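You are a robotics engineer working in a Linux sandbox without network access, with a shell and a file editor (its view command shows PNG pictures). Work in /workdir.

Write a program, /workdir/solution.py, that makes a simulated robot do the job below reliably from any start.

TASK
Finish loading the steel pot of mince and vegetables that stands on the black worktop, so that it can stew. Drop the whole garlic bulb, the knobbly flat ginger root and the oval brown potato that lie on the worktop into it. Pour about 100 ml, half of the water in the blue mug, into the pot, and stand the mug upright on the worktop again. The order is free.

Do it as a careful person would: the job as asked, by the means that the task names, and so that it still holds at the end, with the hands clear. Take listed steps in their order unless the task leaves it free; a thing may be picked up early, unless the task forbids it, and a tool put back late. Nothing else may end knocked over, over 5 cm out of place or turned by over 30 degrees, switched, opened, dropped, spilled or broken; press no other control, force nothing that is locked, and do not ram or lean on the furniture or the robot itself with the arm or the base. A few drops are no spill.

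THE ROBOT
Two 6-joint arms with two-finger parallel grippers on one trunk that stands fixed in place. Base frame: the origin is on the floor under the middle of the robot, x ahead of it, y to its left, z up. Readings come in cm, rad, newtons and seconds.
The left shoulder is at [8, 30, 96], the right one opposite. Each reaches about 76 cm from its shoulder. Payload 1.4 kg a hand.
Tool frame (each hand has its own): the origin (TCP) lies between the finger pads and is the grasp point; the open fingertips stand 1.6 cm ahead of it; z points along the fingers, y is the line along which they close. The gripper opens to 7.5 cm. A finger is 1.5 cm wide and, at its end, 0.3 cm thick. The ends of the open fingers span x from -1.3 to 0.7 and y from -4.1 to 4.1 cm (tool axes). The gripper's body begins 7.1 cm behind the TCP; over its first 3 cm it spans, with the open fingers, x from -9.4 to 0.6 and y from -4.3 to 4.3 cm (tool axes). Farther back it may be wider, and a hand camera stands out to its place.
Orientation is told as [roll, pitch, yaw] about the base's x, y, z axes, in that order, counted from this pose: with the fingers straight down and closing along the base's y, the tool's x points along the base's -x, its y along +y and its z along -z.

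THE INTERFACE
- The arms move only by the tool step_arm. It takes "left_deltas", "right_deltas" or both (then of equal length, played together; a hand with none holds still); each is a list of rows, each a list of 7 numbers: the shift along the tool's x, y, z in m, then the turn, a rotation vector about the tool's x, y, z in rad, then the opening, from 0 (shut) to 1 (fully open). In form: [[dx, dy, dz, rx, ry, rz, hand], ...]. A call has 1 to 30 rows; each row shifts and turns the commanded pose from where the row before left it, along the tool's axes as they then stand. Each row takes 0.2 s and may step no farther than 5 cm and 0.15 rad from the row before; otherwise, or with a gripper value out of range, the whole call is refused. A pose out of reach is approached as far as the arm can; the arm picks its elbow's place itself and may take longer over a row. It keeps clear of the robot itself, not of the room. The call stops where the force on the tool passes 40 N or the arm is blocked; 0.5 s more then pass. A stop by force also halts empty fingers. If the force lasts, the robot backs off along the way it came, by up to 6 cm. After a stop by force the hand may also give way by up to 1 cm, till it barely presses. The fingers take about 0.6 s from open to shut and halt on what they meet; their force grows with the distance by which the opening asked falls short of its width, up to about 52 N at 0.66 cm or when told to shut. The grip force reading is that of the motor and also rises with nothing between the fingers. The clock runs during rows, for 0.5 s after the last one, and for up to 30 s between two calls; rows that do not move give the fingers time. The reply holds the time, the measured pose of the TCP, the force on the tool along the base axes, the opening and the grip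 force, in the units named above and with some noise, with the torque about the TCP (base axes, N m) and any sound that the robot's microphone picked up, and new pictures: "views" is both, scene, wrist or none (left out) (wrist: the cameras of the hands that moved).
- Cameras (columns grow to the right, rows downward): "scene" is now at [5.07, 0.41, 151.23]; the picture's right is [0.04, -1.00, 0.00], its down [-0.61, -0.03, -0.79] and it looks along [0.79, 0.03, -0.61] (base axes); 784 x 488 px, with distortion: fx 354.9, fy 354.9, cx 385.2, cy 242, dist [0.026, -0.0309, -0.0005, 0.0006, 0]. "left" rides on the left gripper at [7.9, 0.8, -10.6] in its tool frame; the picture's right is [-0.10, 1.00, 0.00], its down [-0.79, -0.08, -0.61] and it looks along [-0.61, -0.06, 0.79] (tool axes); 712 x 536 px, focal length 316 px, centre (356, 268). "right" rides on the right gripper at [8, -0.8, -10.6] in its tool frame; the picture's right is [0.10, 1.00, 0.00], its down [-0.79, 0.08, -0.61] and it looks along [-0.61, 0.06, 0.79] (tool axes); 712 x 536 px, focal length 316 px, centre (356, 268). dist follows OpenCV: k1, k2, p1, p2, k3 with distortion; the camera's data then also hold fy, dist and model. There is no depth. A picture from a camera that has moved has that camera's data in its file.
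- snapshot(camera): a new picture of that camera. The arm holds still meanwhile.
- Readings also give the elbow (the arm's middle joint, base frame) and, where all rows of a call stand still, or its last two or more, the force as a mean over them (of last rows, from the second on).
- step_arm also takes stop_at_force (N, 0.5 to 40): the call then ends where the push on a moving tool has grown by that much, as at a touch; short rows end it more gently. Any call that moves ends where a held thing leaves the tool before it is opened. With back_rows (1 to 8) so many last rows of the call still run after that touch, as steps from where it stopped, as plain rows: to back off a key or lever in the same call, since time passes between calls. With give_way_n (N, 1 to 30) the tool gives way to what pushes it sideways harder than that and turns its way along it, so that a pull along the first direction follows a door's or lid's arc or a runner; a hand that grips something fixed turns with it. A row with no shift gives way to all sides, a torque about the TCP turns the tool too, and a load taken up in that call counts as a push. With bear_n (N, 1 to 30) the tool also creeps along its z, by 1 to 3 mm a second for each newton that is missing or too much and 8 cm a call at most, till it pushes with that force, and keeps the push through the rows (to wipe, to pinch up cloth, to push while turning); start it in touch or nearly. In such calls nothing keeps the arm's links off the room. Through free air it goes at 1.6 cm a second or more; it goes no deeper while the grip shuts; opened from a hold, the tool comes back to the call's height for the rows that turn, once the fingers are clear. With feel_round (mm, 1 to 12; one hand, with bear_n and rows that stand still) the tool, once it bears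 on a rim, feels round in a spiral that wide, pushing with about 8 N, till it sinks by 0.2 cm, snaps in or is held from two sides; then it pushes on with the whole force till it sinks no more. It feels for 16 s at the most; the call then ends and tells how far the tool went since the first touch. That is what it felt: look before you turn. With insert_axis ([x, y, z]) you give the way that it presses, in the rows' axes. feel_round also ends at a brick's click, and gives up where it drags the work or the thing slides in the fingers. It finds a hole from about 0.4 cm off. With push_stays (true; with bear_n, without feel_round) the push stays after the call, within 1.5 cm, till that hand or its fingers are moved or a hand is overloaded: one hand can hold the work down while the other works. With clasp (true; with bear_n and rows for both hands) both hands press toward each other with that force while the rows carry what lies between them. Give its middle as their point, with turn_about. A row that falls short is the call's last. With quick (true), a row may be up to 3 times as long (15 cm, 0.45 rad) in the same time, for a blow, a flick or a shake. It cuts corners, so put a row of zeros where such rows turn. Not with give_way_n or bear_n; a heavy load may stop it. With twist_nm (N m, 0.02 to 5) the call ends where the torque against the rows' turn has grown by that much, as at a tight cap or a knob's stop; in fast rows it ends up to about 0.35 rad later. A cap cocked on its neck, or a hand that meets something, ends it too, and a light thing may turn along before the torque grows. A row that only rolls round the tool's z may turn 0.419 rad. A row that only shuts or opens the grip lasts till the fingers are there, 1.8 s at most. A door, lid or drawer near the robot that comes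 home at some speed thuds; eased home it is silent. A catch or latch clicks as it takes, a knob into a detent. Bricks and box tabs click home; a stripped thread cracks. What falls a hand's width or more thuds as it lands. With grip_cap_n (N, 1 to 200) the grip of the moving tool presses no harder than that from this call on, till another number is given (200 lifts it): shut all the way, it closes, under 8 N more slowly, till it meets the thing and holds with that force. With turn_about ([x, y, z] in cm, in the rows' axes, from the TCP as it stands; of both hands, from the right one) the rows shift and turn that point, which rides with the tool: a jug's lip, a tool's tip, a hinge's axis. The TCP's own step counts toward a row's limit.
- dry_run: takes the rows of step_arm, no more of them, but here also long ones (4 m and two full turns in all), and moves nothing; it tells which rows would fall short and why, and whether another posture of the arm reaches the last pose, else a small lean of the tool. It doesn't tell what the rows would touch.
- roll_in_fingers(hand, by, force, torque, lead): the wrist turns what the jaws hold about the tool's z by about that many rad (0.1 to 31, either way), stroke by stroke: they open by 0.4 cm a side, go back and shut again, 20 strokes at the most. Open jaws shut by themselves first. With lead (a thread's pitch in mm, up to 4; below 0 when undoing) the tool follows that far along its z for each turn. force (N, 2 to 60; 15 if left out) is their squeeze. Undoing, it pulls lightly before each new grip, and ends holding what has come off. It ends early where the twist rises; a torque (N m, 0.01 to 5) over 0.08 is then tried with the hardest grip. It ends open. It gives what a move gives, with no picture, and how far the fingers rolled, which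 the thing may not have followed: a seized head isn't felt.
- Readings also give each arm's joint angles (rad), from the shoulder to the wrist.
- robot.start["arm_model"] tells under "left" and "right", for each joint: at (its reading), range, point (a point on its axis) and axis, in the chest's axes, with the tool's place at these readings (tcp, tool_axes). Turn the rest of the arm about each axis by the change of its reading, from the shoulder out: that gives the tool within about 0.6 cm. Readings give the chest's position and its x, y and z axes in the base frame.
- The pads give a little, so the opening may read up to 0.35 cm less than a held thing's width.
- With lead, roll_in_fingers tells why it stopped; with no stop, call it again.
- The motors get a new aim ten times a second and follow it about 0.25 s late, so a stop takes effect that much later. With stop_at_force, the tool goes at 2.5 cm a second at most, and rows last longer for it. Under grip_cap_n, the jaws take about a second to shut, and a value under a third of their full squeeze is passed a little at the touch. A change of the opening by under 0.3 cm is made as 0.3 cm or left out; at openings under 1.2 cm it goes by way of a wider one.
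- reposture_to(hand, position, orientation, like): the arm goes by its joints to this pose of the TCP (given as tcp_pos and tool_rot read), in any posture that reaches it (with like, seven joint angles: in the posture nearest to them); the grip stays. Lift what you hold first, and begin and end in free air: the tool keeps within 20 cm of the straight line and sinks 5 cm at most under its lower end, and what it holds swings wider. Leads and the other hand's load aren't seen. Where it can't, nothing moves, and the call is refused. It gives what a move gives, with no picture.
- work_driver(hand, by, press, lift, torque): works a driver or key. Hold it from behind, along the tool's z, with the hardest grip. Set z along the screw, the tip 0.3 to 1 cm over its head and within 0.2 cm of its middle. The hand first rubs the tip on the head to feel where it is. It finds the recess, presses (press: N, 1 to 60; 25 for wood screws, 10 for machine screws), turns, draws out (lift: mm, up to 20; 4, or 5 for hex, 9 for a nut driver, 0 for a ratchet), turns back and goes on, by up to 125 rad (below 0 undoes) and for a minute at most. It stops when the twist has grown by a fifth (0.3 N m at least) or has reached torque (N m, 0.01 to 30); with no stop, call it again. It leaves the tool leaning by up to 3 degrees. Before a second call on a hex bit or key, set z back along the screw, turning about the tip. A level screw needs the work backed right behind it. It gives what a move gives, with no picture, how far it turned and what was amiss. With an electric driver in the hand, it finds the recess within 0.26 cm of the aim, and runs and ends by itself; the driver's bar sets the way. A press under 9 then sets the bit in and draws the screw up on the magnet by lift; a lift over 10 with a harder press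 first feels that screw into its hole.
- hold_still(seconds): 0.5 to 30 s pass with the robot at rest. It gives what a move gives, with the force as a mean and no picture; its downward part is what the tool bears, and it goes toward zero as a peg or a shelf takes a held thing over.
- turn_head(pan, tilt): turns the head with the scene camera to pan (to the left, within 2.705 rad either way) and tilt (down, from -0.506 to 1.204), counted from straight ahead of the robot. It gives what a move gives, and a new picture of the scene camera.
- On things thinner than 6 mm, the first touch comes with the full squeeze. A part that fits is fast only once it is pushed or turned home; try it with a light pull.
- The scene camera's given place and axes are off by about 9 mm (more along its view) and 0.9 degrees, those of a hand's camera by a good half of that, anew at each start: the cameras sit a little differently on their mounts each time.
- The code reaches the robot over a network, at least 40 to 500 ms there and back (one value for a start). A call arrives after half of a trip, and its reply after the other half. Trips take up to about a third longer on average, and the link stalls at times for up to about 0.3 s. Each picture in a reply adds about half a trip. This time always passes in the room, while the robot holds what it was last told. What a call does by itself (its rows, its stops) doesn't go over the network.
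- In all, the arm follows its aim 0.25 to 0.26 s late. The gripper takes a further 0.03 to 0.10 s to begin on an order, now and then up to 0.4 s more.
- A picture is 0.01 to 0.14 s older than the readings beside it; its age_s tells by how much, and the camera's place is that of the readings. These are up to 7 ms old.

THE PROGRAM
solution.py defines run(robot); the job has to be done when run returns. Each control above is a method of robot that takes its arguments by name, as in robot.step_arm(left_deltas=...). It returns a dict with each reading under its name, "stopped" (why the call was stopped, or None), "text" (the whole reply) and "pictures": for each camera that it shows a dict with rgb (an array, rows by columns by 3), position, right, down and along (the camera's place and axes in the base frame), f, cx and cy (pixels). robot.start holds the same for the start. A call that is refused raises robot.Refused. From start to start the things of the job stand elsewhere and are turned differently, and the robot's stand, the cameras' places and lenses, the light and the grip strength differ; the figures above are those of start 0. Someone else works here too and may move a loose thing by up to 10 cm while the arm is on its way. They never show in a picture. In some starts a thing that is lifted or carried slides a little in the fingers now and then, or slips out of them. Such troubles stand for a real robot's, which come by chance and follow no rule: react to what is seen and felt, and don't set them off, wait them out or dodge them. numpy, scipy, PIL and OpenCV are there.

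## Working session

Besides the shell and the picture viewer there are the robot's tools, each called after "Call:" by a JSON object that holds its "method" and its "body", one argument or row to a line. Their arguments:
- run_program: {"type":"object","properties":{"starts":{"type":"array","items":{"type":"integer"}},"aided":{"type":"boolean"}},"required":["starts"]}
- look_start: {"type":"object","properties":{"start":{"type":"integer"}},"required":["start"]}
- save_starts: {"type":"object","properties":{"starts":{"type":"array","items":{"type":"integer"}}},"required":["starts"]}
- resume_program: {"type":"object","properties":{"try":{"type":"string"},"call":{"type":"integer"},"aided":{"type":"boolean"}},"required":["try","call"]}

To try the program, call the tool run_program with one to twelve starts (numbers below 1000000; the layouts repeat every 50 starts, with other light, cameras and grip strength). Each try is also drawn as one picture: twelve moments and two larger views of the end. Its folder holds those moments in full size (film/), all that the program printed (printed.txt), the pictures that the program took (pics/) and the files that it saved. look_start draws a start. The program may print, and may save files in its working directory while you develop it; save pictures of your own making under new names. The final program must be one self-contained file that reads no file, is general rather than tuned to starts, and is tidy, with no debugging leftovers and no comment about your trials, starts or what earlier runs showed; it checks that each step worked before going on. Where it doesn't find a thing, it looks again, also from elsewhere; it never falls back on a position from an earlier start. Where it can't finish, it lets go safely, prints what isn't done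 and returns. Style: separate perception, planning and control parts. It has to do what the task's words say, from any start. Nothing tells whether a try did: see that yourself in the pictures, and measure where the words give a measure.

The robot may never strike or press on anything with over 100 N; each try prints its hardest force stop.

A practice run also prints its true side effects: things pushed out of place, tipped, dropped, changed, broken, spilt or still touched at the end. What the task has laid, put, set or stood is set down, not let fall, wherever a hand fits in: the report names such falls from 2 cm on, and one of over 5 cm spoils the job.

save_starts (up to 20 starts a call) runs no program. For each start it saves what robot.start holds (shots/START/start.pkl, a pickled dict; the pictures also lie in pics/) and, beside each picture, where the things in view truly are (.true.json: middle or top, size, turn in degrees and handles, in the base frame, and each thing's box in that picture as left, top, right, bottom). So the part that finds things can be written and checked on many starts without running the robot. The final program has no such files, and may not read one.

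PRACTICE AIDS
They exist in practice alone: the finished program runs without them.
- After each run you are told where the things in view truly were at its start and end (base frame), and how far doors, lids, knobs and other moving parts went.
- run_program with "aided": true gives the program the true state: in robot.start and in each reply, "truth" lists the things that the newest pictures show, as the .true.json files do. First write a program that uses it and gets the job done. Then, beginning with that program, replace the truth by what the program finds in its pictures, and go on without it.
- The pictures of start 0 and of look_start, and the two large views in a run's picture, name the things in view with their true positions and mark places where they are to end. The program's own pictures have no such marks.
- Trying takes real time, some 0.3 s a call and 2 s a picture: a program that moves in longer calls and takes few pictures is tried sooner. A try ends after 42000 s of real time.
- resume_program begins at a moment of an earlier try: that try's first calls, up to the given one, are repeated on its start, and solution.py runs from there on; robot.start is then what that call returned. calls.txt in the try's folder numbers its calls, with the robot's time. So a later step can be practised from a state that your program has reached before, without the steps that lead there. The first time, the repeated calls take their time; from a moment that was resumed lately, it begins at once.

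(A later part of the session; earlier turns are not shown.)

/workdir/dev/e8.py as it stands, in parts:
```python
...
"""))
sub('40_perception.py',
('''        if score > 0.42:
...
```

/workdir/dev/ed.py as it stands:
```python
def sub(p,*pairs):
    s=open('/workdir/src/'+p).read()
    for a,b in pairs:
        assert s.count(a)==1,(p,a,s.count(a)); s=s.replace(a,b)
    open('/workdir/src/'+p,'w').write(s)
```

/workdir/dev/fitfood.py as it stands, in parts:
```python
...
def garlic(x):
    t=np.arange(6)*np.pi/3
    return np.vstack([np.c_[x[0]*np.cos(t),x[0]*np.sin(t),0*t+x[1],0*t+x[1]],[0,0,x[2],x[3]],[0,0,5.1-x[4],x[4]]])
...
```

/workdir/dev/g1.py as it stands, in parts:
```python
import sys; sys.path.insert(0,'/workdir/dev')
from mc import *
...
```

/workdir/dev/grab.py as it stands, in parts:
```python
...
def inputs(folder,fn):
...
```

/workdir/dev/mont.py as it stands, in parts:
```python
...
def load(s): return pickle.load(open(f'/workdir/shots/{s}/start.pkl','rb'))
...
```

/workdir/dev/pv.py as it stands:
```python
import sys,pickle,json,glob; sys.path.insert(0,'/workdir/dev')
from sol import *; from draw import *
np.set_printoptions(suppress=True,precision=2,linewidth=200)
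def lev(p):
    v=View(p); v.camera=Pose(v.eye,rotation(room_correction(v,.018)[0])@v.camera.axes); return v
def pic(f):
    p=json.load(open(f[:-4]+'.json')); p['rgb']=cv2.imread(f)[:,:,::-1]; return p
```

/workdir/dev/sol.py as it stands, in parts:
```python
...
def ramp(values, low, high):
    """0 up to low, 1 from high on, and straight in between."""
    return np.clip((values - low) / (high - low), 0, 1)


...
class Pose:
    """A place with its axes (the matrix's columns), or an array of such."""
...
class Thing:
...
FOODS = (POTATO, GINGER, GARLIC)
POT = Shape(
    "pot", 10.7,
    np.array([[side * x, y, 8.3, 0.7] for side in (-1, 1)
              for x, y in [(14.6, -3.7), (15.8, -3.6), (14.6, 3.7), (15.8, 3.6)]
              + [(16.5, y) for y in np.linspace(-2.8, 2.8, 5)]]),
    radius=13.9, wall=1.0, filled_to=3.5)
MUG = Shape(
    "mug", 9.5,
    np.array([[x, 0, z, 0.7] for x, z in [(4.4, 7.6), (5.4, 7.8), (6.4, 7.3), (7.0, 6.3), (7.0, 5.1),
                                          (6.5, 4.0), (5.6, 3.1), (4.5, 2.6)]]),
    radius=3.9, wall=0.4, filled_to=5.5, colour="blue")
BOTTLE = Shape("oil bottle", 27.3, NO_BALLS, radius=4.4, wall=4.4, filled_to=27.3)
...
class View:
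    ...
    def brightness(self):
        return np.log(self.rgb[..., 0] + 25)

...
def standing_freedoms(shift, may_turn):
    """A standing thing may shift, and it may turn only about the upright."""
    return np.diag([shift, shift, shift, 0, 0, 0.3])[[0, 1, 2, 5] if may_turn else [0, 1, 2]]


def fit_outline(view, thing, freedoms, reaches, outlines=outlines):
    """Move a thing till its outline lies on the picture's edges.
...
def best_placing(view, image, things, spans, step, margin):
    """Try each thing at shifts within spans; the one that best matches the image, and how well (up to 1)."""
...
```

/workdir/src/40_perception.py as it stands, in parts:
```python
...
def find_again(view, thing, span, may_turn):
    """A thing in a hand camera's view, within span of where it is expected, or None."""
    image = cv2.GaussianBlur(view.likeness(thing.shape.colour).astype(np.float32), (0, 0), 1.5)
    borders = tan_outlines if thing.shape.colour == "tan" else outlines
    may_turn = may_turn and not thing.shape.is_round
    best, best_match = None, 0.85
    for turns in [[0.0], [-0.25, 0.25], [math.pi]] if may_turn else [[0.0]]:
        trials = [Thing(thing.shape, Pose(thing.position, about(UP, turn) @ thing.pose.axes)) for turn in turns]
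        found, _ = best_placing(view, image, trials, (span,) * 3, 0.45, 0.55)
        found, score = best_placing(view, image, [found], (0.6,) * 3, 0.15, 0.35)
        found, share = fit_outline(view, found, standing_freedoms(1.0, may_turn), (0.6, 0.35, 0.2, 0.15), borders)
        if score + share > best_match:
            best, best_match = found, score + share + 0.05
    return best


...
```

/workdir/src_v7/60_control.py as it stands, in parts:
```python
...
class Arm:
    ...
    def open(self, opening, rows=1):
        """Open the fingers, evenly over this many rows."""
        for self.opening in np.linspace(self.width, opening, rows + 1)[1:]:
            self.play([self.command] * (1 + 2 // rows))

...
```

View /workdir/view/s.png

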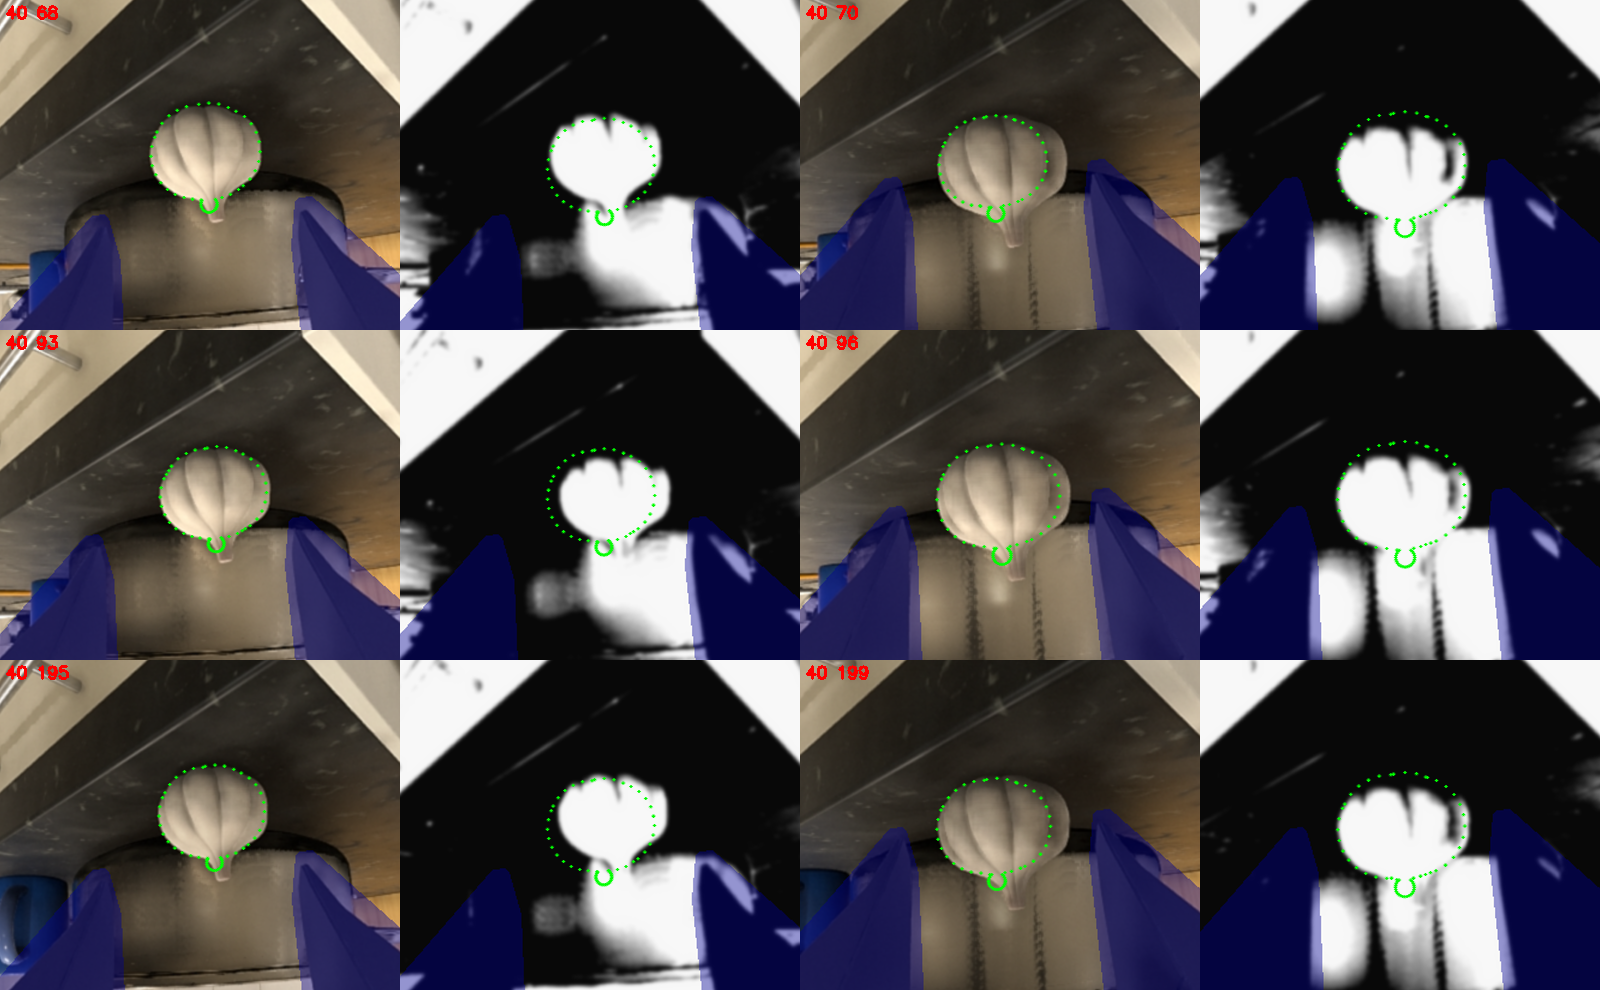

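```bash
cd /workdir; ls -la runs/*/inputs.pkl | awk '{print $5,$9}' | tr '\n' ';'; cat > dev/fb0.py <<'E'
import pickle,glob,os
out=[]
for f in sorted(glob.glob('/workdir/runs/*/inputs.pkl')):
    try: C=pickle.load(open(f,'rb'))
    except Exception as e: print(f,e); continue
    for c in C:
        if c['fn']=='find_again' and c['args'][1][1]=='garlic bulb': out.append((f.split('/')[-2],c['i'],c['args'][0],c['args'][1],c['res']))
print(len(out)); pickle.dump(out,open('/tmp/hv/garlic.pkl','wb'))
E
time python3 dev/fb0.py
```

```text
176862395 runs/011_start14/inputs.pkl;182169702 runs/011_start18/inputs.pkl;222349691 runs/011_start50/inputs.pkl;257156687 runs/011_start54/inputs.pkl;160715230 runs/013_start100/inputs.pkl;136642482 runs/013_start101/inputs.pkl;179502691 runs/013_start102/inputs.pkl;232986847 runs/013_start103/inputs.pkl;136641482 runs/013_start104/inputs.pkl;246664175 runs/013_start105/inputs.pkl;182178065 runs/014_start102/inputs.pkl;155418179 runs/014_start105/inputs.pkl;222395106 runs/014_start106/inputs.pkl;182126896 runs/014_start54/inputs.pkl;139334736 runs/020_start113/inputs.pkl;163406043 runs/020_start114/inputs.pkl;179554887 runs/020_start115/inputs.pkl;160784932 runs/020_start116/inputs.pkl;182282900 runs/020_start117/inputs.pkl;238497866 runs/020_start118/inputs.pkl;139329408 runs/020_start119/inputs.pkl;69701384 runs/023_start101/inputs.pkl;85772950 runs/023_start122/inputs.pkl;69699079 runs/023_start36/inputs.pkl;83092849 runs/023_start37/inputs.pkl;88426181 runs/023_start38/inputs.pkl;99166094 runs/023_start50/inputs.pkl;88447039 runs/023_start64/inputs.pkl;83076265 runs/023_start68/inputs.pkl;69704708 runs/023_start70/inputs.pkl;69694087 runs/023_start71/inputs.pkl;85772950 runs/023_start72/inputs.pkl;83094217 runs/023_start73/inputs.pkl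;407288637 runs/024_start40/inputs.pkl;160793042 runs/024_start44/inputs.pkl;147442083 runs/024_start45/inputs.pkl;356496004 runs/024_start46/inputs.pkl;155438508 runs/024_start49/inputs.pkl;/workdir/runs/024_start45/inputs.pkl Ran out of input
55
real	0m2.587s
user	0m0.374s
sys	0m1.917s
```

```bash
cd /workdir; cat > dev/fb1.py <<'E'
from pv import *
import sol
sh={s.name:s for s in (POT,MUG,BOTTLE,*FOODS)}
def back(x):
    if x[0]=='raw': return x[1]
    if x[0]=='view':
        v=object.__new__(sol.View); d=x[1]; v.rgb=d['rgb'].astype(np.float32); v.focal=d['focal']; v.centre=d['centre']; v.hidden=d['hidden']; v.camera=sol.Pose(*d['cam']); return v
    return Thing(sh[x[1]],Pose(x[3],x[4]))
np.set_printoptions(suppress=True,precision=1,linewidth=200,floatmode='fixed',sign=' ')
def white(v,lo,hi):
    red, yellow = v.tints
    dark, bright = np.percentile(v.brightness[~v.hidden], [12, 85]); light = ramp(v.brightness, dark, bright)
    return 2*ramp(light,lo,hi) * ramp(np.abs(yellow), 0.25, 0.15) * ramp(np.abs(red), 0.2, 0.12)-1
if __name__=='__main__':
  for n,i,v,t,o in pickle.load(open('/tmp/hv/garlic.pkl','rb')):
    v,t=back(v),back(t); line='%s %3d'%(n[:3]+n[9:],i)
    for lo,hi in ((.3,.55),(.15,.4)):
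        image = cv2.GaussianBlur(white(v,lo,hi).astype(np.float32), (0, 0), 1.5)
        f,_=best_placing(v,image,[t],(3.2,)*3,.45,.55); f,sc=best_placing(v,image,[f],(.6,)*3,.15,.35)
        for s in ([f,t] if lo==.3 else [f]):
            g,shr=fit_outline(v,s,standing_freedoms(1.,False),(.6,.35,.2,.15)); s2=best_placing(v,image,[g],(0,0,0),1,.35)[1]
            line+=' | %s %.2f %.2f %.2f'%(g.position-t.position,sc,s2,shr)
    print(line,flush=True)
E
time python3 dev/fb1.py
```

```text
01114  66 | [-0.5  0.4 -0.4] 0.87 0.84 0.68 | [-0.5  0.4 -0.4] 0.87 0.84 0.67 | [-0.5  0.4 -0.4] 0.85 0.81 0.68
01114  72 | [ 0.2  0.0 -0.2] 0.68 0.60 0.63 | [ 0.2  0.0 -0.2] 0.68 0.61 0.64 | [ 0.2  0.0 -0.2] 0.64 0.61 0.63
01118  51 | [ 0.5 -0.3 -0.5] 0.82 0.78 0.67 | [ 0.5 -0.2 -0.4] 0.82 0.78 0.68 | [ 0.5 -0.2 -0.4] 0.78 0.77 0.67
01118  53 | [ 0.1 -0.2 -0.2] 0.69 0.65 0.61 | [ 0.1 -0.2 -0.2] 0.69 0.65 0.63 | [ 0.1 -0.2 -0.2] 0.63 0.62 0.62
01150  64 | [ 0.1  0.7 -0.1] 0.87 0.83 0.67 | [ 0.1  0.7 -0.1] 0.87 0.84 0.67 | [ 0.1  0.7 -0.1] 0.80 0.77 0.68
01150  66 | [ 0.1 -0.2 -0.3] 0.73 0.67 0.62 | [ 0.1 -0.2 -0.3] 0.73 0.67 0.64 | [ 0.1 -0.2 -0.3] 0.66 0.62 0.63
01154  73 | [ 0.7  0.5 -0.4] 0.78 0.72 0.65 | [ 0.7  0.5 -0.4] 0.78 0.72 0.67 | [ 0.7  0.5 -0.4] 0.73 0.69 0.66
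01154  75 | [ 0.1 -0.1 -0.1] 0.55 0.51 0.56 | [ 0.1 -0.1 -0.1] 0.55 0.52 0.57 | [ 0.1 -0.1 -0.1] 0.53 0.51 0.57
013100  47 | [ 0.7  0.1 -0.8] 0.78 0.72 0.64 | [ 0.7  0.1 -0.8] 0.78 0.72 0.65 | [ 0.7  0.1 -0.8] 0.72 0.68 0.64
013100  50 | [ 0.4 -0.4 -0.3] 0.55 0.52 0.60 | [ 0.4 -0.4 -0.3] 0.55 0.52 0.62 | [ 0.4 -0.4 -0.3] 0.43 0.44 0.61
013101  44 | [ 1.1  0.0 -0.7] 0.72 0.63 0.65 | [ 1.1  0.0 -0.7] 0.72 0.63 0.66 | [ 1.1  0.0 -0.7] 0.66 0.64 0.65
013101  46 | [ 0.4 -0.7 -0.2] 0.49 0.42 0.53 | [ 0.4 -0.7 -0.2] 0.49 0.43 0.56 | [ 0.4 -0.7 -0.2] 0.44 0.45 0.53
013102  47 | [ 0.7  0.2 -0.5] 0.73 0.68 0.66 | [ 0.6  0.2 -0.5] 0.73 0.68 0.67 | [ 0.7  0.2 -0.5] 0.66 0.62 0.67
013102  49 | [ 0.2 -0.2 -0.2] 0.53 0.47 0.55 | [ 0.2 -0.2 -0.2] 0.53 0.46 0.55 | [ 0.2 -0.2 -0.2] 0.46 0.42 0.55
013103  47 | [ 1.0  0.4 -0.8] 0.64 0.56 0.61 | [-0.5  0.6  0.0] 0.64 0.33 0.32 | [ 1.0  0.4 -0.8] 0.61 0.56 0.61
013103  49 | [ 0.0 -0.0 -0.1] 0.43 0.35 0.58 | [ 0.0 -0.0 -0.1] 0.43 0.35 0.60 | [ 0.0 -0.0 -0.1] 0.40 0.36 0.58
013104  44 | [ 0.6 -0.2 -0.5] 0.74 0.69 0.66 | [ 0.6 -0.2 -0.5] 0.74 0.68 0.67 | [ 0.6 -0.2 -0.5] 0.69 0.66 0.67
013104  46 | [ 0.3 -0.5 -0.2] 0.51 0.47 0.51 | [ 0.3 -0.4 -0.2] 0.51 0.47 0.54 | [ 0.3 -0.5 -0.2] 0.51 0.50 0.54
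013105  50 | [ 0.9  0.2 -0.6] 0.78 0.71 0.65 | [ 0.9  0.2 -0.6] 0.78 0.71 0.66 | [ 0.9  0.2 -0.6] 0.71 0.66 0.65
013105  52 | [ 0.1 -0.2 -0.1] 0.52 0.47 0.60 | [ 0.1 -0.2 -0.1] 0.52 0.47 0.61 | [ 0.1 -0.2 -0.1] 0.50 0.48 0.60
014102  47 | [ 0.5  0.2 -0.6] 0.74 0.66 0.67 | [ 0.5  0.2 -0.6] 0.74 0.65 0.68 | [ 0.5  0.2 -0.6] 0.65 0.61 0.67
014102  49 | [ 0.4 -0.5 -0.3] 0.49 0.47 0.61 | [ 0.4 -0.5 -0.3] 0.49 0.47 0.61 | [ 0.4 -0.5 -0.3] 0.47 0.45 0.61
014105  43 | [ 0.9  0.1 -0.6] 0.77 0.70 0.67 | [ 0.9  0.1 -0.6] 0.77 0.70 0.69 | [ 0.8  0.1 -0.6] 0.71 0.65 0.68
014105  45 | [ 0.1 -0.1 -0.2] 0.55 0.51 0.61 | [ 0.0 -0.1 -0.2] 0.55 0.50 0.61 | [ 0.1 -0.1 -0.2] 0.51 0.49 0.61
014105  67 | [ 0.5  0.4  0.2] 0.90 0.82 0.69 | [ 0.5  0.4  0.2] 0.90 0.82 0.70 | [ 0.5  0.4  0.2] 0.90 0.84 0.69
014105  69 | [ 0.1 -0.2 -0.1] 0.75 0.66 0.62 | [ 0.1 -0.2 -0.1] 0.75 0.67 0.64 | [ 0.1 -0.2 -0.1] 0.72 0.66 0.64
014106  47 | [ 0.6  0.1 -0.6] 0.68 0.62 0.65 | [ 0.6  0.1 -0.6] 0.68 0.62 0.66 | [ 0.6  0.1 -0.6] 0.65 0.62 0.65
014106  49 | [ 0.3 -0.5 -0.3] 0.53 0.49 0.58 | [ 0.3 -0.5 -0.3] 0.53 0.49 0.58 | [ 0.3 -0.5 -0.3] 0.49 0.48 0.56
01454  43 | [ 0.8  0.4 -0.4] 0.78 0.71 0.64 | [ 0.8  0.4 -0.4] 0.78 0.70 0.64 | [ 0.8  0.4 -0.4] 0.72 0.67 0.64
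01454  45 | [ 0.2 -0.1 -0.0] 0.59 0.52 0.59 | [ 0.2 -0.1 -0.0] 0.59 0.52 0.63 | [ 0.2 -0.1 -0.0] 0.55 0.51 0.59
020113  44 | [ 0.7  0.1 -0.7] 0.75 0.69 0.65 | [ 0.7  0.1 -0.7] 0.75 0.69 0.66 | [ 0.7  0.1 -0.7] 0.67 0.65 0.64
020113  46 | [ 0.3 -0.5 -0.3] 0.53 0.49 0.58 | [ 0.3 -0.5 -0.3] 0.53 0.49 0.56 | [ 0.3 -0.5 -0.3] 0.49 0.46 0.58
020114  51 | [-0.2  0.7 -0.3] 0.75 0.67 0.64 | [-0.2  0.7 -0.3] 0.75 0.67 0.65 | [-0.2  0.7 -0.3] 0.67 0.63 0.65
020114  53 | [ 0.4 -0.5 -0.3] 0.55 0.49 0.60 | [ 0.4 -0.5 -0.3] 0.55 0.49 0.59 | [ 0.4 -0.5 -0.3] 0.50 0.48 0.59
020115  66 | [ 0.9 -0.1 -0.4] 0.66 0.60 0.64 | [ 1.0 -0.1 -0.4] 0.66 0.60 0.66 | [ 0.9 -0.1 -0.4] 0.61 0.60 0.65
020115  68 | [ 0.3 -0.6 -0.2] 0.54 0.48 0.60 | [ 0.3 -0.5 -0.2] 0.54 0.48 0.62 | [ 0.3 -0.5 -0.2] 0.46 0.44 0.62
020116  50 | [ 1.1  0.3 -0.4] 0.79 0.72 0.65 | [ 1.1  0.3 -0.4] 0.79 0.72 0.66 | [ 1.1  0.3 -0.4] 0.71 0.67 0.65
020116  52 | [ 0.2 -0.2 -0.1] 0.57 0.53 0.63 | [ 0.2 -0.2 -0.1] 0.57 0.53 0.64 | [ 0.1 -0.2 -0.1] 0.54 0.52 0.62
020117  61 | [ 0.9 -0.6 -0.6] 0.69 0.63 0.65 | [ 0.8 -0.6 -0.6] 0.69 0.63 0.66 | [ 0.9 -0.6 -0.6] 0.66 0.63 0.65
020117  63 | [ 0.2 -0.4 -0.2] 0.49 0.45 0.59 | [ 0.2 -0.4 -0.2] 0.49 0.45 0.60 | [ 0.2 -0.4 -0.2] 0.49 0.49 0.58
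020118  80 | [ 1.5  0.4 -0.8] 0.56 0.48 0.57 | [ 1.5  0.4 -0.8] 0.56 0.48 0.66 | [ 1.5  0.4 -0.8] 0.53 0.50 0.58
020118  84 | [ 1.5  0.4 -0.7] 0.56 0.48 0.59 | [-0.3  0.9  0.2] 0.56 0.20 0.21 | [ 1.5  0.4 -0.7] 0.54 0.50 0.59
020118  87 | [ 0.0 -0.2  0.0] 0.38 0.31 0.55 | [ 0.0 -0.1  0.0] 0.38 0.31 0.56 | [ 0.0 -0.2  0.0] 0.41 0.36 0.55
020119  45 | [ 0.8 -0.1 -0.5] 0.77 0.69 0.66 | [ 0.8 -0.1 -0.5] 0.77 0.69 0.68 | [ 0.8 -0.1 -0.5] 0.74 0.69 0.66
020119  47 | [ 0.3 -0.5 -0.2] 0.57 0.56 0.64 | [ 0.3 -0.5 -0.2] 0.57 0.56 0.65 | [ 0.3 -0.5 -0.3] 0.55 0.55 0.64
02440  68 | [-0.1  0.5 -0.5] 0.56 0.48 0.60 | [-0.1  0.5 -0.5] 0.56 0.49 0.60 | [-0.1  0.4 -0.5] 0.52 0.48 0.60
02440  70 | [ 1.8 -2.1 -1.0] 0.41 0.28 0.41 | [ 0.3 -0.3 -0.1] 0.41 0.28 0.50 | [ 0.3 -0.3 -0.1] 0.39 0.34 0.48
02440  93 | [ 0.6  0.3 -0.2] 0.50 0.43 0.62 | [ 0.6  0.3 -0.2] 0.50 0.43 0.65 | [ 0.6  0.3 -0.2] 0.43 0.42 0.62
02440  96 | [ 0.4 -0.5 -0.2] 0.40 0.25 0.41 | [-0.0 -0.0  0.0] 0.40 0.30 0.48 | [-0.1  0.3  0.1] 0.39 0.33 0.43
02440 195 | [ 0.6  0.3 -0.8] 0.55 0.47 0.64 | [ 0.5  0.3 -0.7] 0.55 0.46 0.65 | [ 0.6  0.3 -0.8] 0.51 0.50 0.63
02440 199 | [ 1.1 -1.5 -0.4] 0.44 0.34 0.44 | [ 0.1 -0.1  0.0] 0.44 0.28 0.49 | [ 1.5 -1.8 -0.8] 0.36 0.32 0.40
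02444  52 | [ 1.2  0.4 -0.8] 0.67 0.56 0.62 | [-1.3  0.8  0.6] 0.67 0.31 0.24 | [ 1.2  0.4 -0.8] 0.63 0.56 0.63
02444  54 | [-0.0 -0.1 -0.1] 0.42 0.36 0.62 | [-0.0 -0.1 -0.1] 0.42 0.36 0.62 | [-0.0 -0.1 -0.1] 0.40 0.39 0.62
02449  51 | [ 0.5  0.7 -0.3] 0.54 0.47 0.58 | [ 0.8  0.3 -0.5] 0.54 0.48 0.59 | [ 0.5  0.7 -0.3] 0.54 0.49 0.58
02449  53 | [ 0.5 -0.5 -0.2] 0.43 0.40 0.56 | [ 0.4 -0.5 -0.1] 0.43 0.40 0.57 | [-3.3  3.8  2.5] 0.40 0.39 0.00
real	0m12.561s
user	0m12.146s
sys	0m0.580s
```

```bash
cd /workdir; cat > /tmp/e.py <<'E'
import sys; sys.path.insert(0,'/workdir/dev')
from ed import sub
sub('40_perception.py',
('''    best, best_match = None, 0.85
''','''    best, best_match = None, 0.8
'''),
('''        found, share = fit_outline(view, found, standing_freedoms(1.0, may_turn), (0.6, 0.35, 0.2, 0.15), borders)
        if score + share > best_match:
            best, best_match = found, score + share + 0.05
''','''        for seed in [found] if may_turn else [thing, found]:
            fitted, share = fit_outline(view, seed, standing_freedoms(1.0, may_turn), (0.6, 0.35, 0.2, 0.15), borders)
            if score + share > best_match:
                best, best_match = fitted, score + share + 0.04
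'''))
E
python3 /tmp/e.py; grep -n -i -E "mug|Looking|lift|carry|pinch" runs/024_start39/dbg.txt | cut -c1-260 | head -40; echo ======; grep -n -i -E "mug|Looking|lift|carry|pinch" runs/024_start41/dbg.txt | cut -c1-260 | head -40; cat dev/rec.py
```

```text
13:[11|29s] survey {'pot': (66.5, 16.8, 90), 'mug': (59.2, -18.8, -18), 'oil bo': (79.4, -15.2, 0), 'potato': (58.7, -8.3, 166), 'ginger': (55.2, 1.6, 0), 'garlic': (52.8, 28.5, 0)} in pot {}
34:[28|74s] survey {'pot': (66.5, 16.8, 90), 'mug': (59.2, -18.7, -18), 'oil bo': (79.4, -15.2, 0), 'ginger': (55.2, 1.7, 0), 'garlic': (52.8, 28.5, 0)} in pot {'potato': (62.9, 19.2)}
35:[29|78s] survey {'pot': (66.5, 16.8, 90), 'mug': (59.1, -18.7, -18), 'oil bo': (79.4, -15.2, 0), 'ginger': (55.2, 1.7, 0), 'garlic': (52.8, 28.5, 0)} in pot {'potato': (62.9, 19.2)}
55:[45|121s] survey {'pot': (66.5, 16.8, 90), 'mug': (59.1, -18.7, -18), 'oil bo': (79.4, -15.2, 0), 'garlic': (52.8, 28.5, 0)} in pot {'potato': (62.9, 19.2), 'ginger': (65.1, 10.6)}
56:[46|124s] survey {'pot': (66.5, 16.8, 90), 'mug': (59.1, -18.7, -18), 'oil bo': (79.4, -15.2, 0), 'garlic': (52.8, 28.5, 0)} in pot {'potato': (62.9, 19.2), 'ginger': (65.1, 10.6)}
77:[63|170s] survey {'pot': (66.6, 16.8, 90), 'mug': (59.2, -18.7, -18), 'oil bo': (79.4, -15.2, 0)} in pot {'potato': (62.9, 19.2), 'ginger': (65.1, 10.6), 'garlic': (71.9, 12.4)}
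78:[64|172s] survey {'pot': (66.5, 16.8, 90), 'mug': (59.1, -18.7, -18), 'oil bo': (79.4, -15.2, 0)} in pot {'potato': (62.9, 19.2), 'ginger': (65.1, 10.6), 'garlic': (71.9, 12.4)}
94:[74|207s] reached mug right q [ 7.5 33.7 66.3 34.7 -0.  -0.2] cost 1.67 width 0.7 pitch 45.0
96:[75|209s] TAKEN mug right w 1.05 home [ 59.37 -18.91  91.99] -9.0 truth ([60.4, -19.4, 96.8], -6.0, 1)
======
13:[11|27s] survey {'pot': (70.1, 12.4, 90), 'mug': (68.2, -16.1, -54), 'oil bo': (82.9, -18.8, 0), 'potato': (55.7, -22.1, -75), 'ginger': (59.1, -2.4, 0), 'garlic': (56.8, 24.1, 0)} in pot {}
33:[27|67s] survey {'pot': (70.0, 12.4, 90), 'mug': (68.1, -16.2, -54), 'oil bo': (82.9, -18.8, 0), 'ginger': (59.1, -2.4, 0), 'garlic': (56.7, 24.0, 0)} in pot {'potato': (68.6, 9.2)}
34:[28|71s] survey {'pot': (70.1, 12.4, 90), 'mug': (68.2, -16.1, -54), 'oil bo': (82.9, -18.8, 0), 'ginger': (59.2, -2.4, 0), 'garlic': (56.8, 24.1, 0)} in pot {'potato': (68.6, 9.2)}
52:[42|110s] survey {'pot': (70.1, 12.4, 90), 'mug': (68.2, -16.1, -54), 'oil bo': (82.9, -18.8, 0), 'garlic': (56.8, 24.1, 0)} in pot {'potato': (68.6, 9.2), 'ginger': (66.0, 16.0)}
53:[43|113s] survey {'pot': (70.0, 12.4, 90), 'mug': (68.1, -16.1, -54), 'oil bo': (82.4, -18.8, 0), 'garlic': (56.7, 24.0, 0)} in pot {'potato': (68.6, 9.2), 'ginger': (66.0, 16.0)}
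74:[60|152s] survey {'pot': (70.1, 12.4, -90), 'mug': (68.2, -16.1, -54), 'oil bo': (82.4, -18.8, 0)} in pot {'potato': (68.6, 9.2), 'ginger': (66.0, 16.0), 'garlic': (67.2, 14.8)}
75:[61|154s] survey {'pot': (70.1, 12.4, 90), 'mug': (68.3, -16.1, -54), 'oil bo': (82.9, -18.8, 0)} in pot {'potato': (68.6, 9.2), 'ginger': (66.0, 16.0), 'garlic': (67.2, 14.8)}
93:[73|183s] reached mug right q [14.4 52.5 43.2 24.7  0.2  0.2] cost 6.44 width 0.7 pitch 60.0
95:[74|184s] TAKEN mug right w 1.12 home [ 68.87 -16.02  92.  ] -54.0 truth ([71.7, -17.5, 97.3], -41.0, 8)
105:[85|204s] survey {'pot': (70.0, 12.5, 90), 'mug': (69.7, -15.2, -12), 'oil bo': (82.4, -18.3, 0)} in pot {'potato': (68.6, 9.2), 'ginger': (66.0, 16.0), 'garlic': (67.2, 14.8)}
110:[88|213s] MISHAP the mug cannot be taken
112:[91|222s] survey {'pot': (70.1, 12.5, 90), 'mug': (69.7, -15.2, -12), 'oil bo': (82.4, -18.3, 0)} in pot {'potato': (68.6, 9.2), 'ginger': (66.0, 16.0), 'garlic': (67.2, 14.8)}
117:[94|232s] MISHAP the mug cannot be taken
119:[97|241s] survey {'pot': (70.0, 12.4, 90), 'mug': (69.6, -15.3, -12), 'oil bo': (82.4, -18.8, 0)} in pot {'potato': (68.6, 9.2), 'ginger': (66.0, 16.0), 'garlic': (67.2, 14.8)}
124:[100|250s] MISHAP the mug cannot be taken
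126:[103|259s] survey {'pot': (70.1, 12.4, 90), 'mug': (69.8, -15.3, -12), 'oil bo': (82.9, -18.8, 0)} in pot {'potato': (68.6, 9.2), 'ginger': (66.0, 16.0), 'garlic': (67.2, 14.8)}
131:[106|268s] MISHAP the mug cannot be taken
133:[109|277s] survey {'pot': (70.0, 12.4, 90), 'mug': (69.7, -15.3, -12), 'oil bo': (82.9, -18.8, 0)} in pot {'potato': (68.6, 9.2), 'ginger': (66.0, 16.0), 'garlic': (67.2, 14.8)}
138:[112|287s] MISHAP the mug cannot be taken
140:[115|296s] survey {'pot': (70.0, 12.5, 90), 'mug': (69.7, -15.2, -12), 'oil bo': (82.4, -18.3, 0)} in pot {'potato': (68.6, 9.2), 'ginger': (66.0, 16.0), 'garlic': (67.2, 14.8)}
145:[118|306s] MISHAP the mug cannot be taken
147:[121|316s] survey {'pot': (69.9, 12.4, 90), 'mug': (69.6, -15.2, -12), 'oil bo': (82.4, -18.8, 0)} in pot {'potato': (68.6, 9.2), 'ginger': (66.0, 16.0), 'garlic': (67.2, 14.8)}
152:[124|325s] MISHAP the mug cannot be taken
154:[127|334s] survey {'pot': (70.1, 12.4, 90), 'mug': (69.7, -15.3, -12), 'oil bo': (82.9, -18.8, 0)} in pot {'potato': (68.6, 9.2), 'ginger': (66.0, 16.0), 'garlic': (67.2, 14.8)}
160:[131|345s] MISHAP the mug cannot be taken
162:[134|354s] survey {'pot': (70.0, 12.4, 90), 'mug': (69.7, -15.2, -12), 'oil bo': (82.4, -18.3, 0)} in pot {'potato': (68.6, 9.2), 'ginger': (66.0, 16.0), 'garlic': (67.2, 14.8)}
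168:[138|365s] MISHAP the mug cannot be taken
170:[141|374s] survey {'pot': (70.1, 12.5, 90), 'mug': (69.7, -15.2, -12), 'oil bo': (82.4, -18.3, 0)} in pot {'potato': (68.6, 9.2), 'ginger': (66.0, 16.0), 'garlic': (67.2, 14.8)}
175:[144|384s] MISHAP the mug cannot be taken
177:[147|393s] survey {'pot': (70.0, 12.4, 90), 'mug': (69.7, -15.2, -12), 'oil bo': (82.9, -18.8, 0)} in pot {'potato': (68.6, 9.2), 'ginger': (66.0, 16.0), 'garlic': (67.2, 14.8)}
183:[151|403s] MISHAP the mug cannot be taken
# ---- practice harness ----
import pickle as _pk, traceback as _tb
np.set_printoptions(suppress=True,precision=2,linewidth=220)
_DBG=open('dbg.txt','w'); _CALLS=[]; _STATE={}
def P(*a): print(f'[{len(_CALLS)}|{_STATE.get("clock",0):.0f}s]',*a,file=_DBG,flush=True)
def _truth(name):
    t=_STATE.get('truth')
    if isinstance(t,dict): t=t.get('things',t)
    for x in t or []:
        if x['name']==name: return x
class _Rec:
    def __init__(s,robot): s._r=robot; s.start=robot.start; s.Refused=robot.Refused
    def __getattr__(s,n):
        def f(**k):
            r=getattr(s._r,n)(**k); _CALLS.append((n,k,r)); _STATE['clock']=r.get('clock',_STATE.get('clock',0))
            if r.get('truth'): _STATE['truth']=r['truth']
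            if r.get('stopped'): P('STOPPED',r['stopped'])
            for w in ('thud','sound','heard','click','splash'):
                if w in r['text']: P('TEXT',[l for l in r['text'].split('\n') if w in l]); break
            return r
        return f
def _wrap(owner,name,after,before=None):
    raw=owner[name] if isinstance(owner,dict) else owner.__dict__[name]; static=isinstance(raw,staticmethod); f=raw.__func__ if static else raw
    def g(*a,**k):
        b=before(*a,**k) if before else None
        r=f(*a,**k); after(r,b,*a,**k); return r
    if isinstance(owner,dict): owner[name]=g
    else: setattr(owner,name,staticmethod(g) if static else g)
_G=globals(); _d=lambda x:np.degrees(x).round(1)
_wrap(Arm,'follow',lambda r,b,a,path,*x,**k:P('  go',a.side[0],a.tool.position.round(1),'err',a.tool.position-a.linkage.pose(path[-1]).position,'dq',_d(a.joints-path[-1]),'lead',_d(a.lead),'w',a.width))
_wrap(Arm,'learn',lambda r,b,a,s,e,n:P('  learn',a.side[0],*(('rot',_d(e),'sd',_d(np.sqrt(np.diag(n)))) if not s[:,6:].any() else ('pos',e)),'off',_d(a.linkage.offsets),'base',a.linkage.base-a.motors.base))
_wrap(Arm,'shut',lambda r,b,a,*x:P('shut',a.width,a.reading('finger_force')))
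_wrap(Arm,'calibrate_camera',lambda r,b,a:P('mount',r,a.mount.position))
_f=lambda t:(*t.position[:2].round(1).tolist(),round(float(_d(azimuth(t.pose.axes[:,0])))))
_wrap(Scene,'survey',lambda r,b,j,w:P('survey',{n[:6]:_f(t) for n,t in j.things.items()},'in pot',{n[:6]:_f(t)[:2] for n,t in j.in_pot.items()}))
_wrap(Hand,'reach_for',lambda r,b,h,t,g,s:P('reached',t.shape.name,h.arm.side,'q',_d(h.arm.joints),'cost',round(r[1].cost,2),'width',r[1].width,'pitch',_d(angle_between(r[1].pose.z,-UP))))
def _seen(r,b,h,*a,**k):
    if r is None: P('held: NOT SEEN'); return
    P('held: moved',(h.held.pose.inverse()@r.pose).carry(np.array([9.5*UP]))[0]-9.5*UP,_d(rotation_vector(r.pose.axes@h.held.pose.axes.T)),'depth %.2f w %.2f'%(dot(r.top-FINGERTIP,r.pose.z),h.arm.width),'tilt',_d(angle_between((h.arm.tool@r.pose).z,UP)),'centre',(h.arm.tool@r.pose).carry(np.array([[1.9,0,4.75]]))[0],*(['truth',{k:v for k,v in (_truth('mug') or {}).items() if k in('centre','tilt')}] if _STATE.get('truth') else []))
_wrap(Hand,'see_mug',_seen)
_wrap(_G,'find_water',lambda r,b,v,m,*a:P('water',r and round(r),'depth',r and round(depth_of_water(r),2)))
_wrap(Hand,'tip',lambda r,b,h,p,t,s:P('tipped to',_d(t),'is',_d(h.tilt),'lip',p.lip-h.scene.pot.position,'dir',_d(p.direction),'lip angle',_d((p.lip_angle+np.pi)%TURN-np.pi),'q',_d(h.arm.joints)))
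_wrap(Arm,'wait',lambda r,b,a,s:P('waited',s,'tilt',[_d(h.tilt) for h in _STATE['job'].hands if h.held is not None],(_truth('mug') or {}).get('tilt')))
_wrap(Job,'__init__',lambda r,b,j,rb:_STATE.update(job=j))
def _rel(r,b,a,*x):
    j=_STATE['job']
    if POT.name in j.scene.things: P('opened at',a.tool.position-j.scene.pot.position,'w',a.width)
_wrap(Arm,'open',_rel)
_wrap(_G,'find_new_in_pot',lambda r,b,x,y,f,p:P('patch',f.name,ndimage.binary_opening(y&~ndimage.binary_dilation(x),np.ones((4,4))).sum()/16))
_wrap(_G,'find_moved_pot',lambda r,b,v,p:r and P('POT MOVED',(r.position-p.position)[:2]))
_wrap(Hand,'rate_pour',lambda r,b,h,m,w:r[0] and P('pour rating',h.arm.side,round(r[1],1),'wrist offset',_d(h.linkage.offsets[3])))
def _lag(r,b,a,*x,**k):
    if a.load[3]: P('  go lag',_d(a.motors.joints(a.command)-a.motors.joints(a.read_pose)),'model',_d(a.linkage.lag(a.joints,a.load)),'F',a.reading('force'))
_wrap(Arm,'play',_lag)
_init=Mishap.__init__
def _mi(s,*a): _init(s,*a); P('MISHAP',*a)
Mishap.__init__=_mi
_run=run
def run(robot):
    try: _run(_Rec(robot))
    except Exception: P(_tb.format_exc()); print(_tb.format_exc()[-900:])
    finally:
        if not _STATE.get('replay'): _pk.dump((robot.start,_CALLS),open('calls.pkl','wb'))
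```

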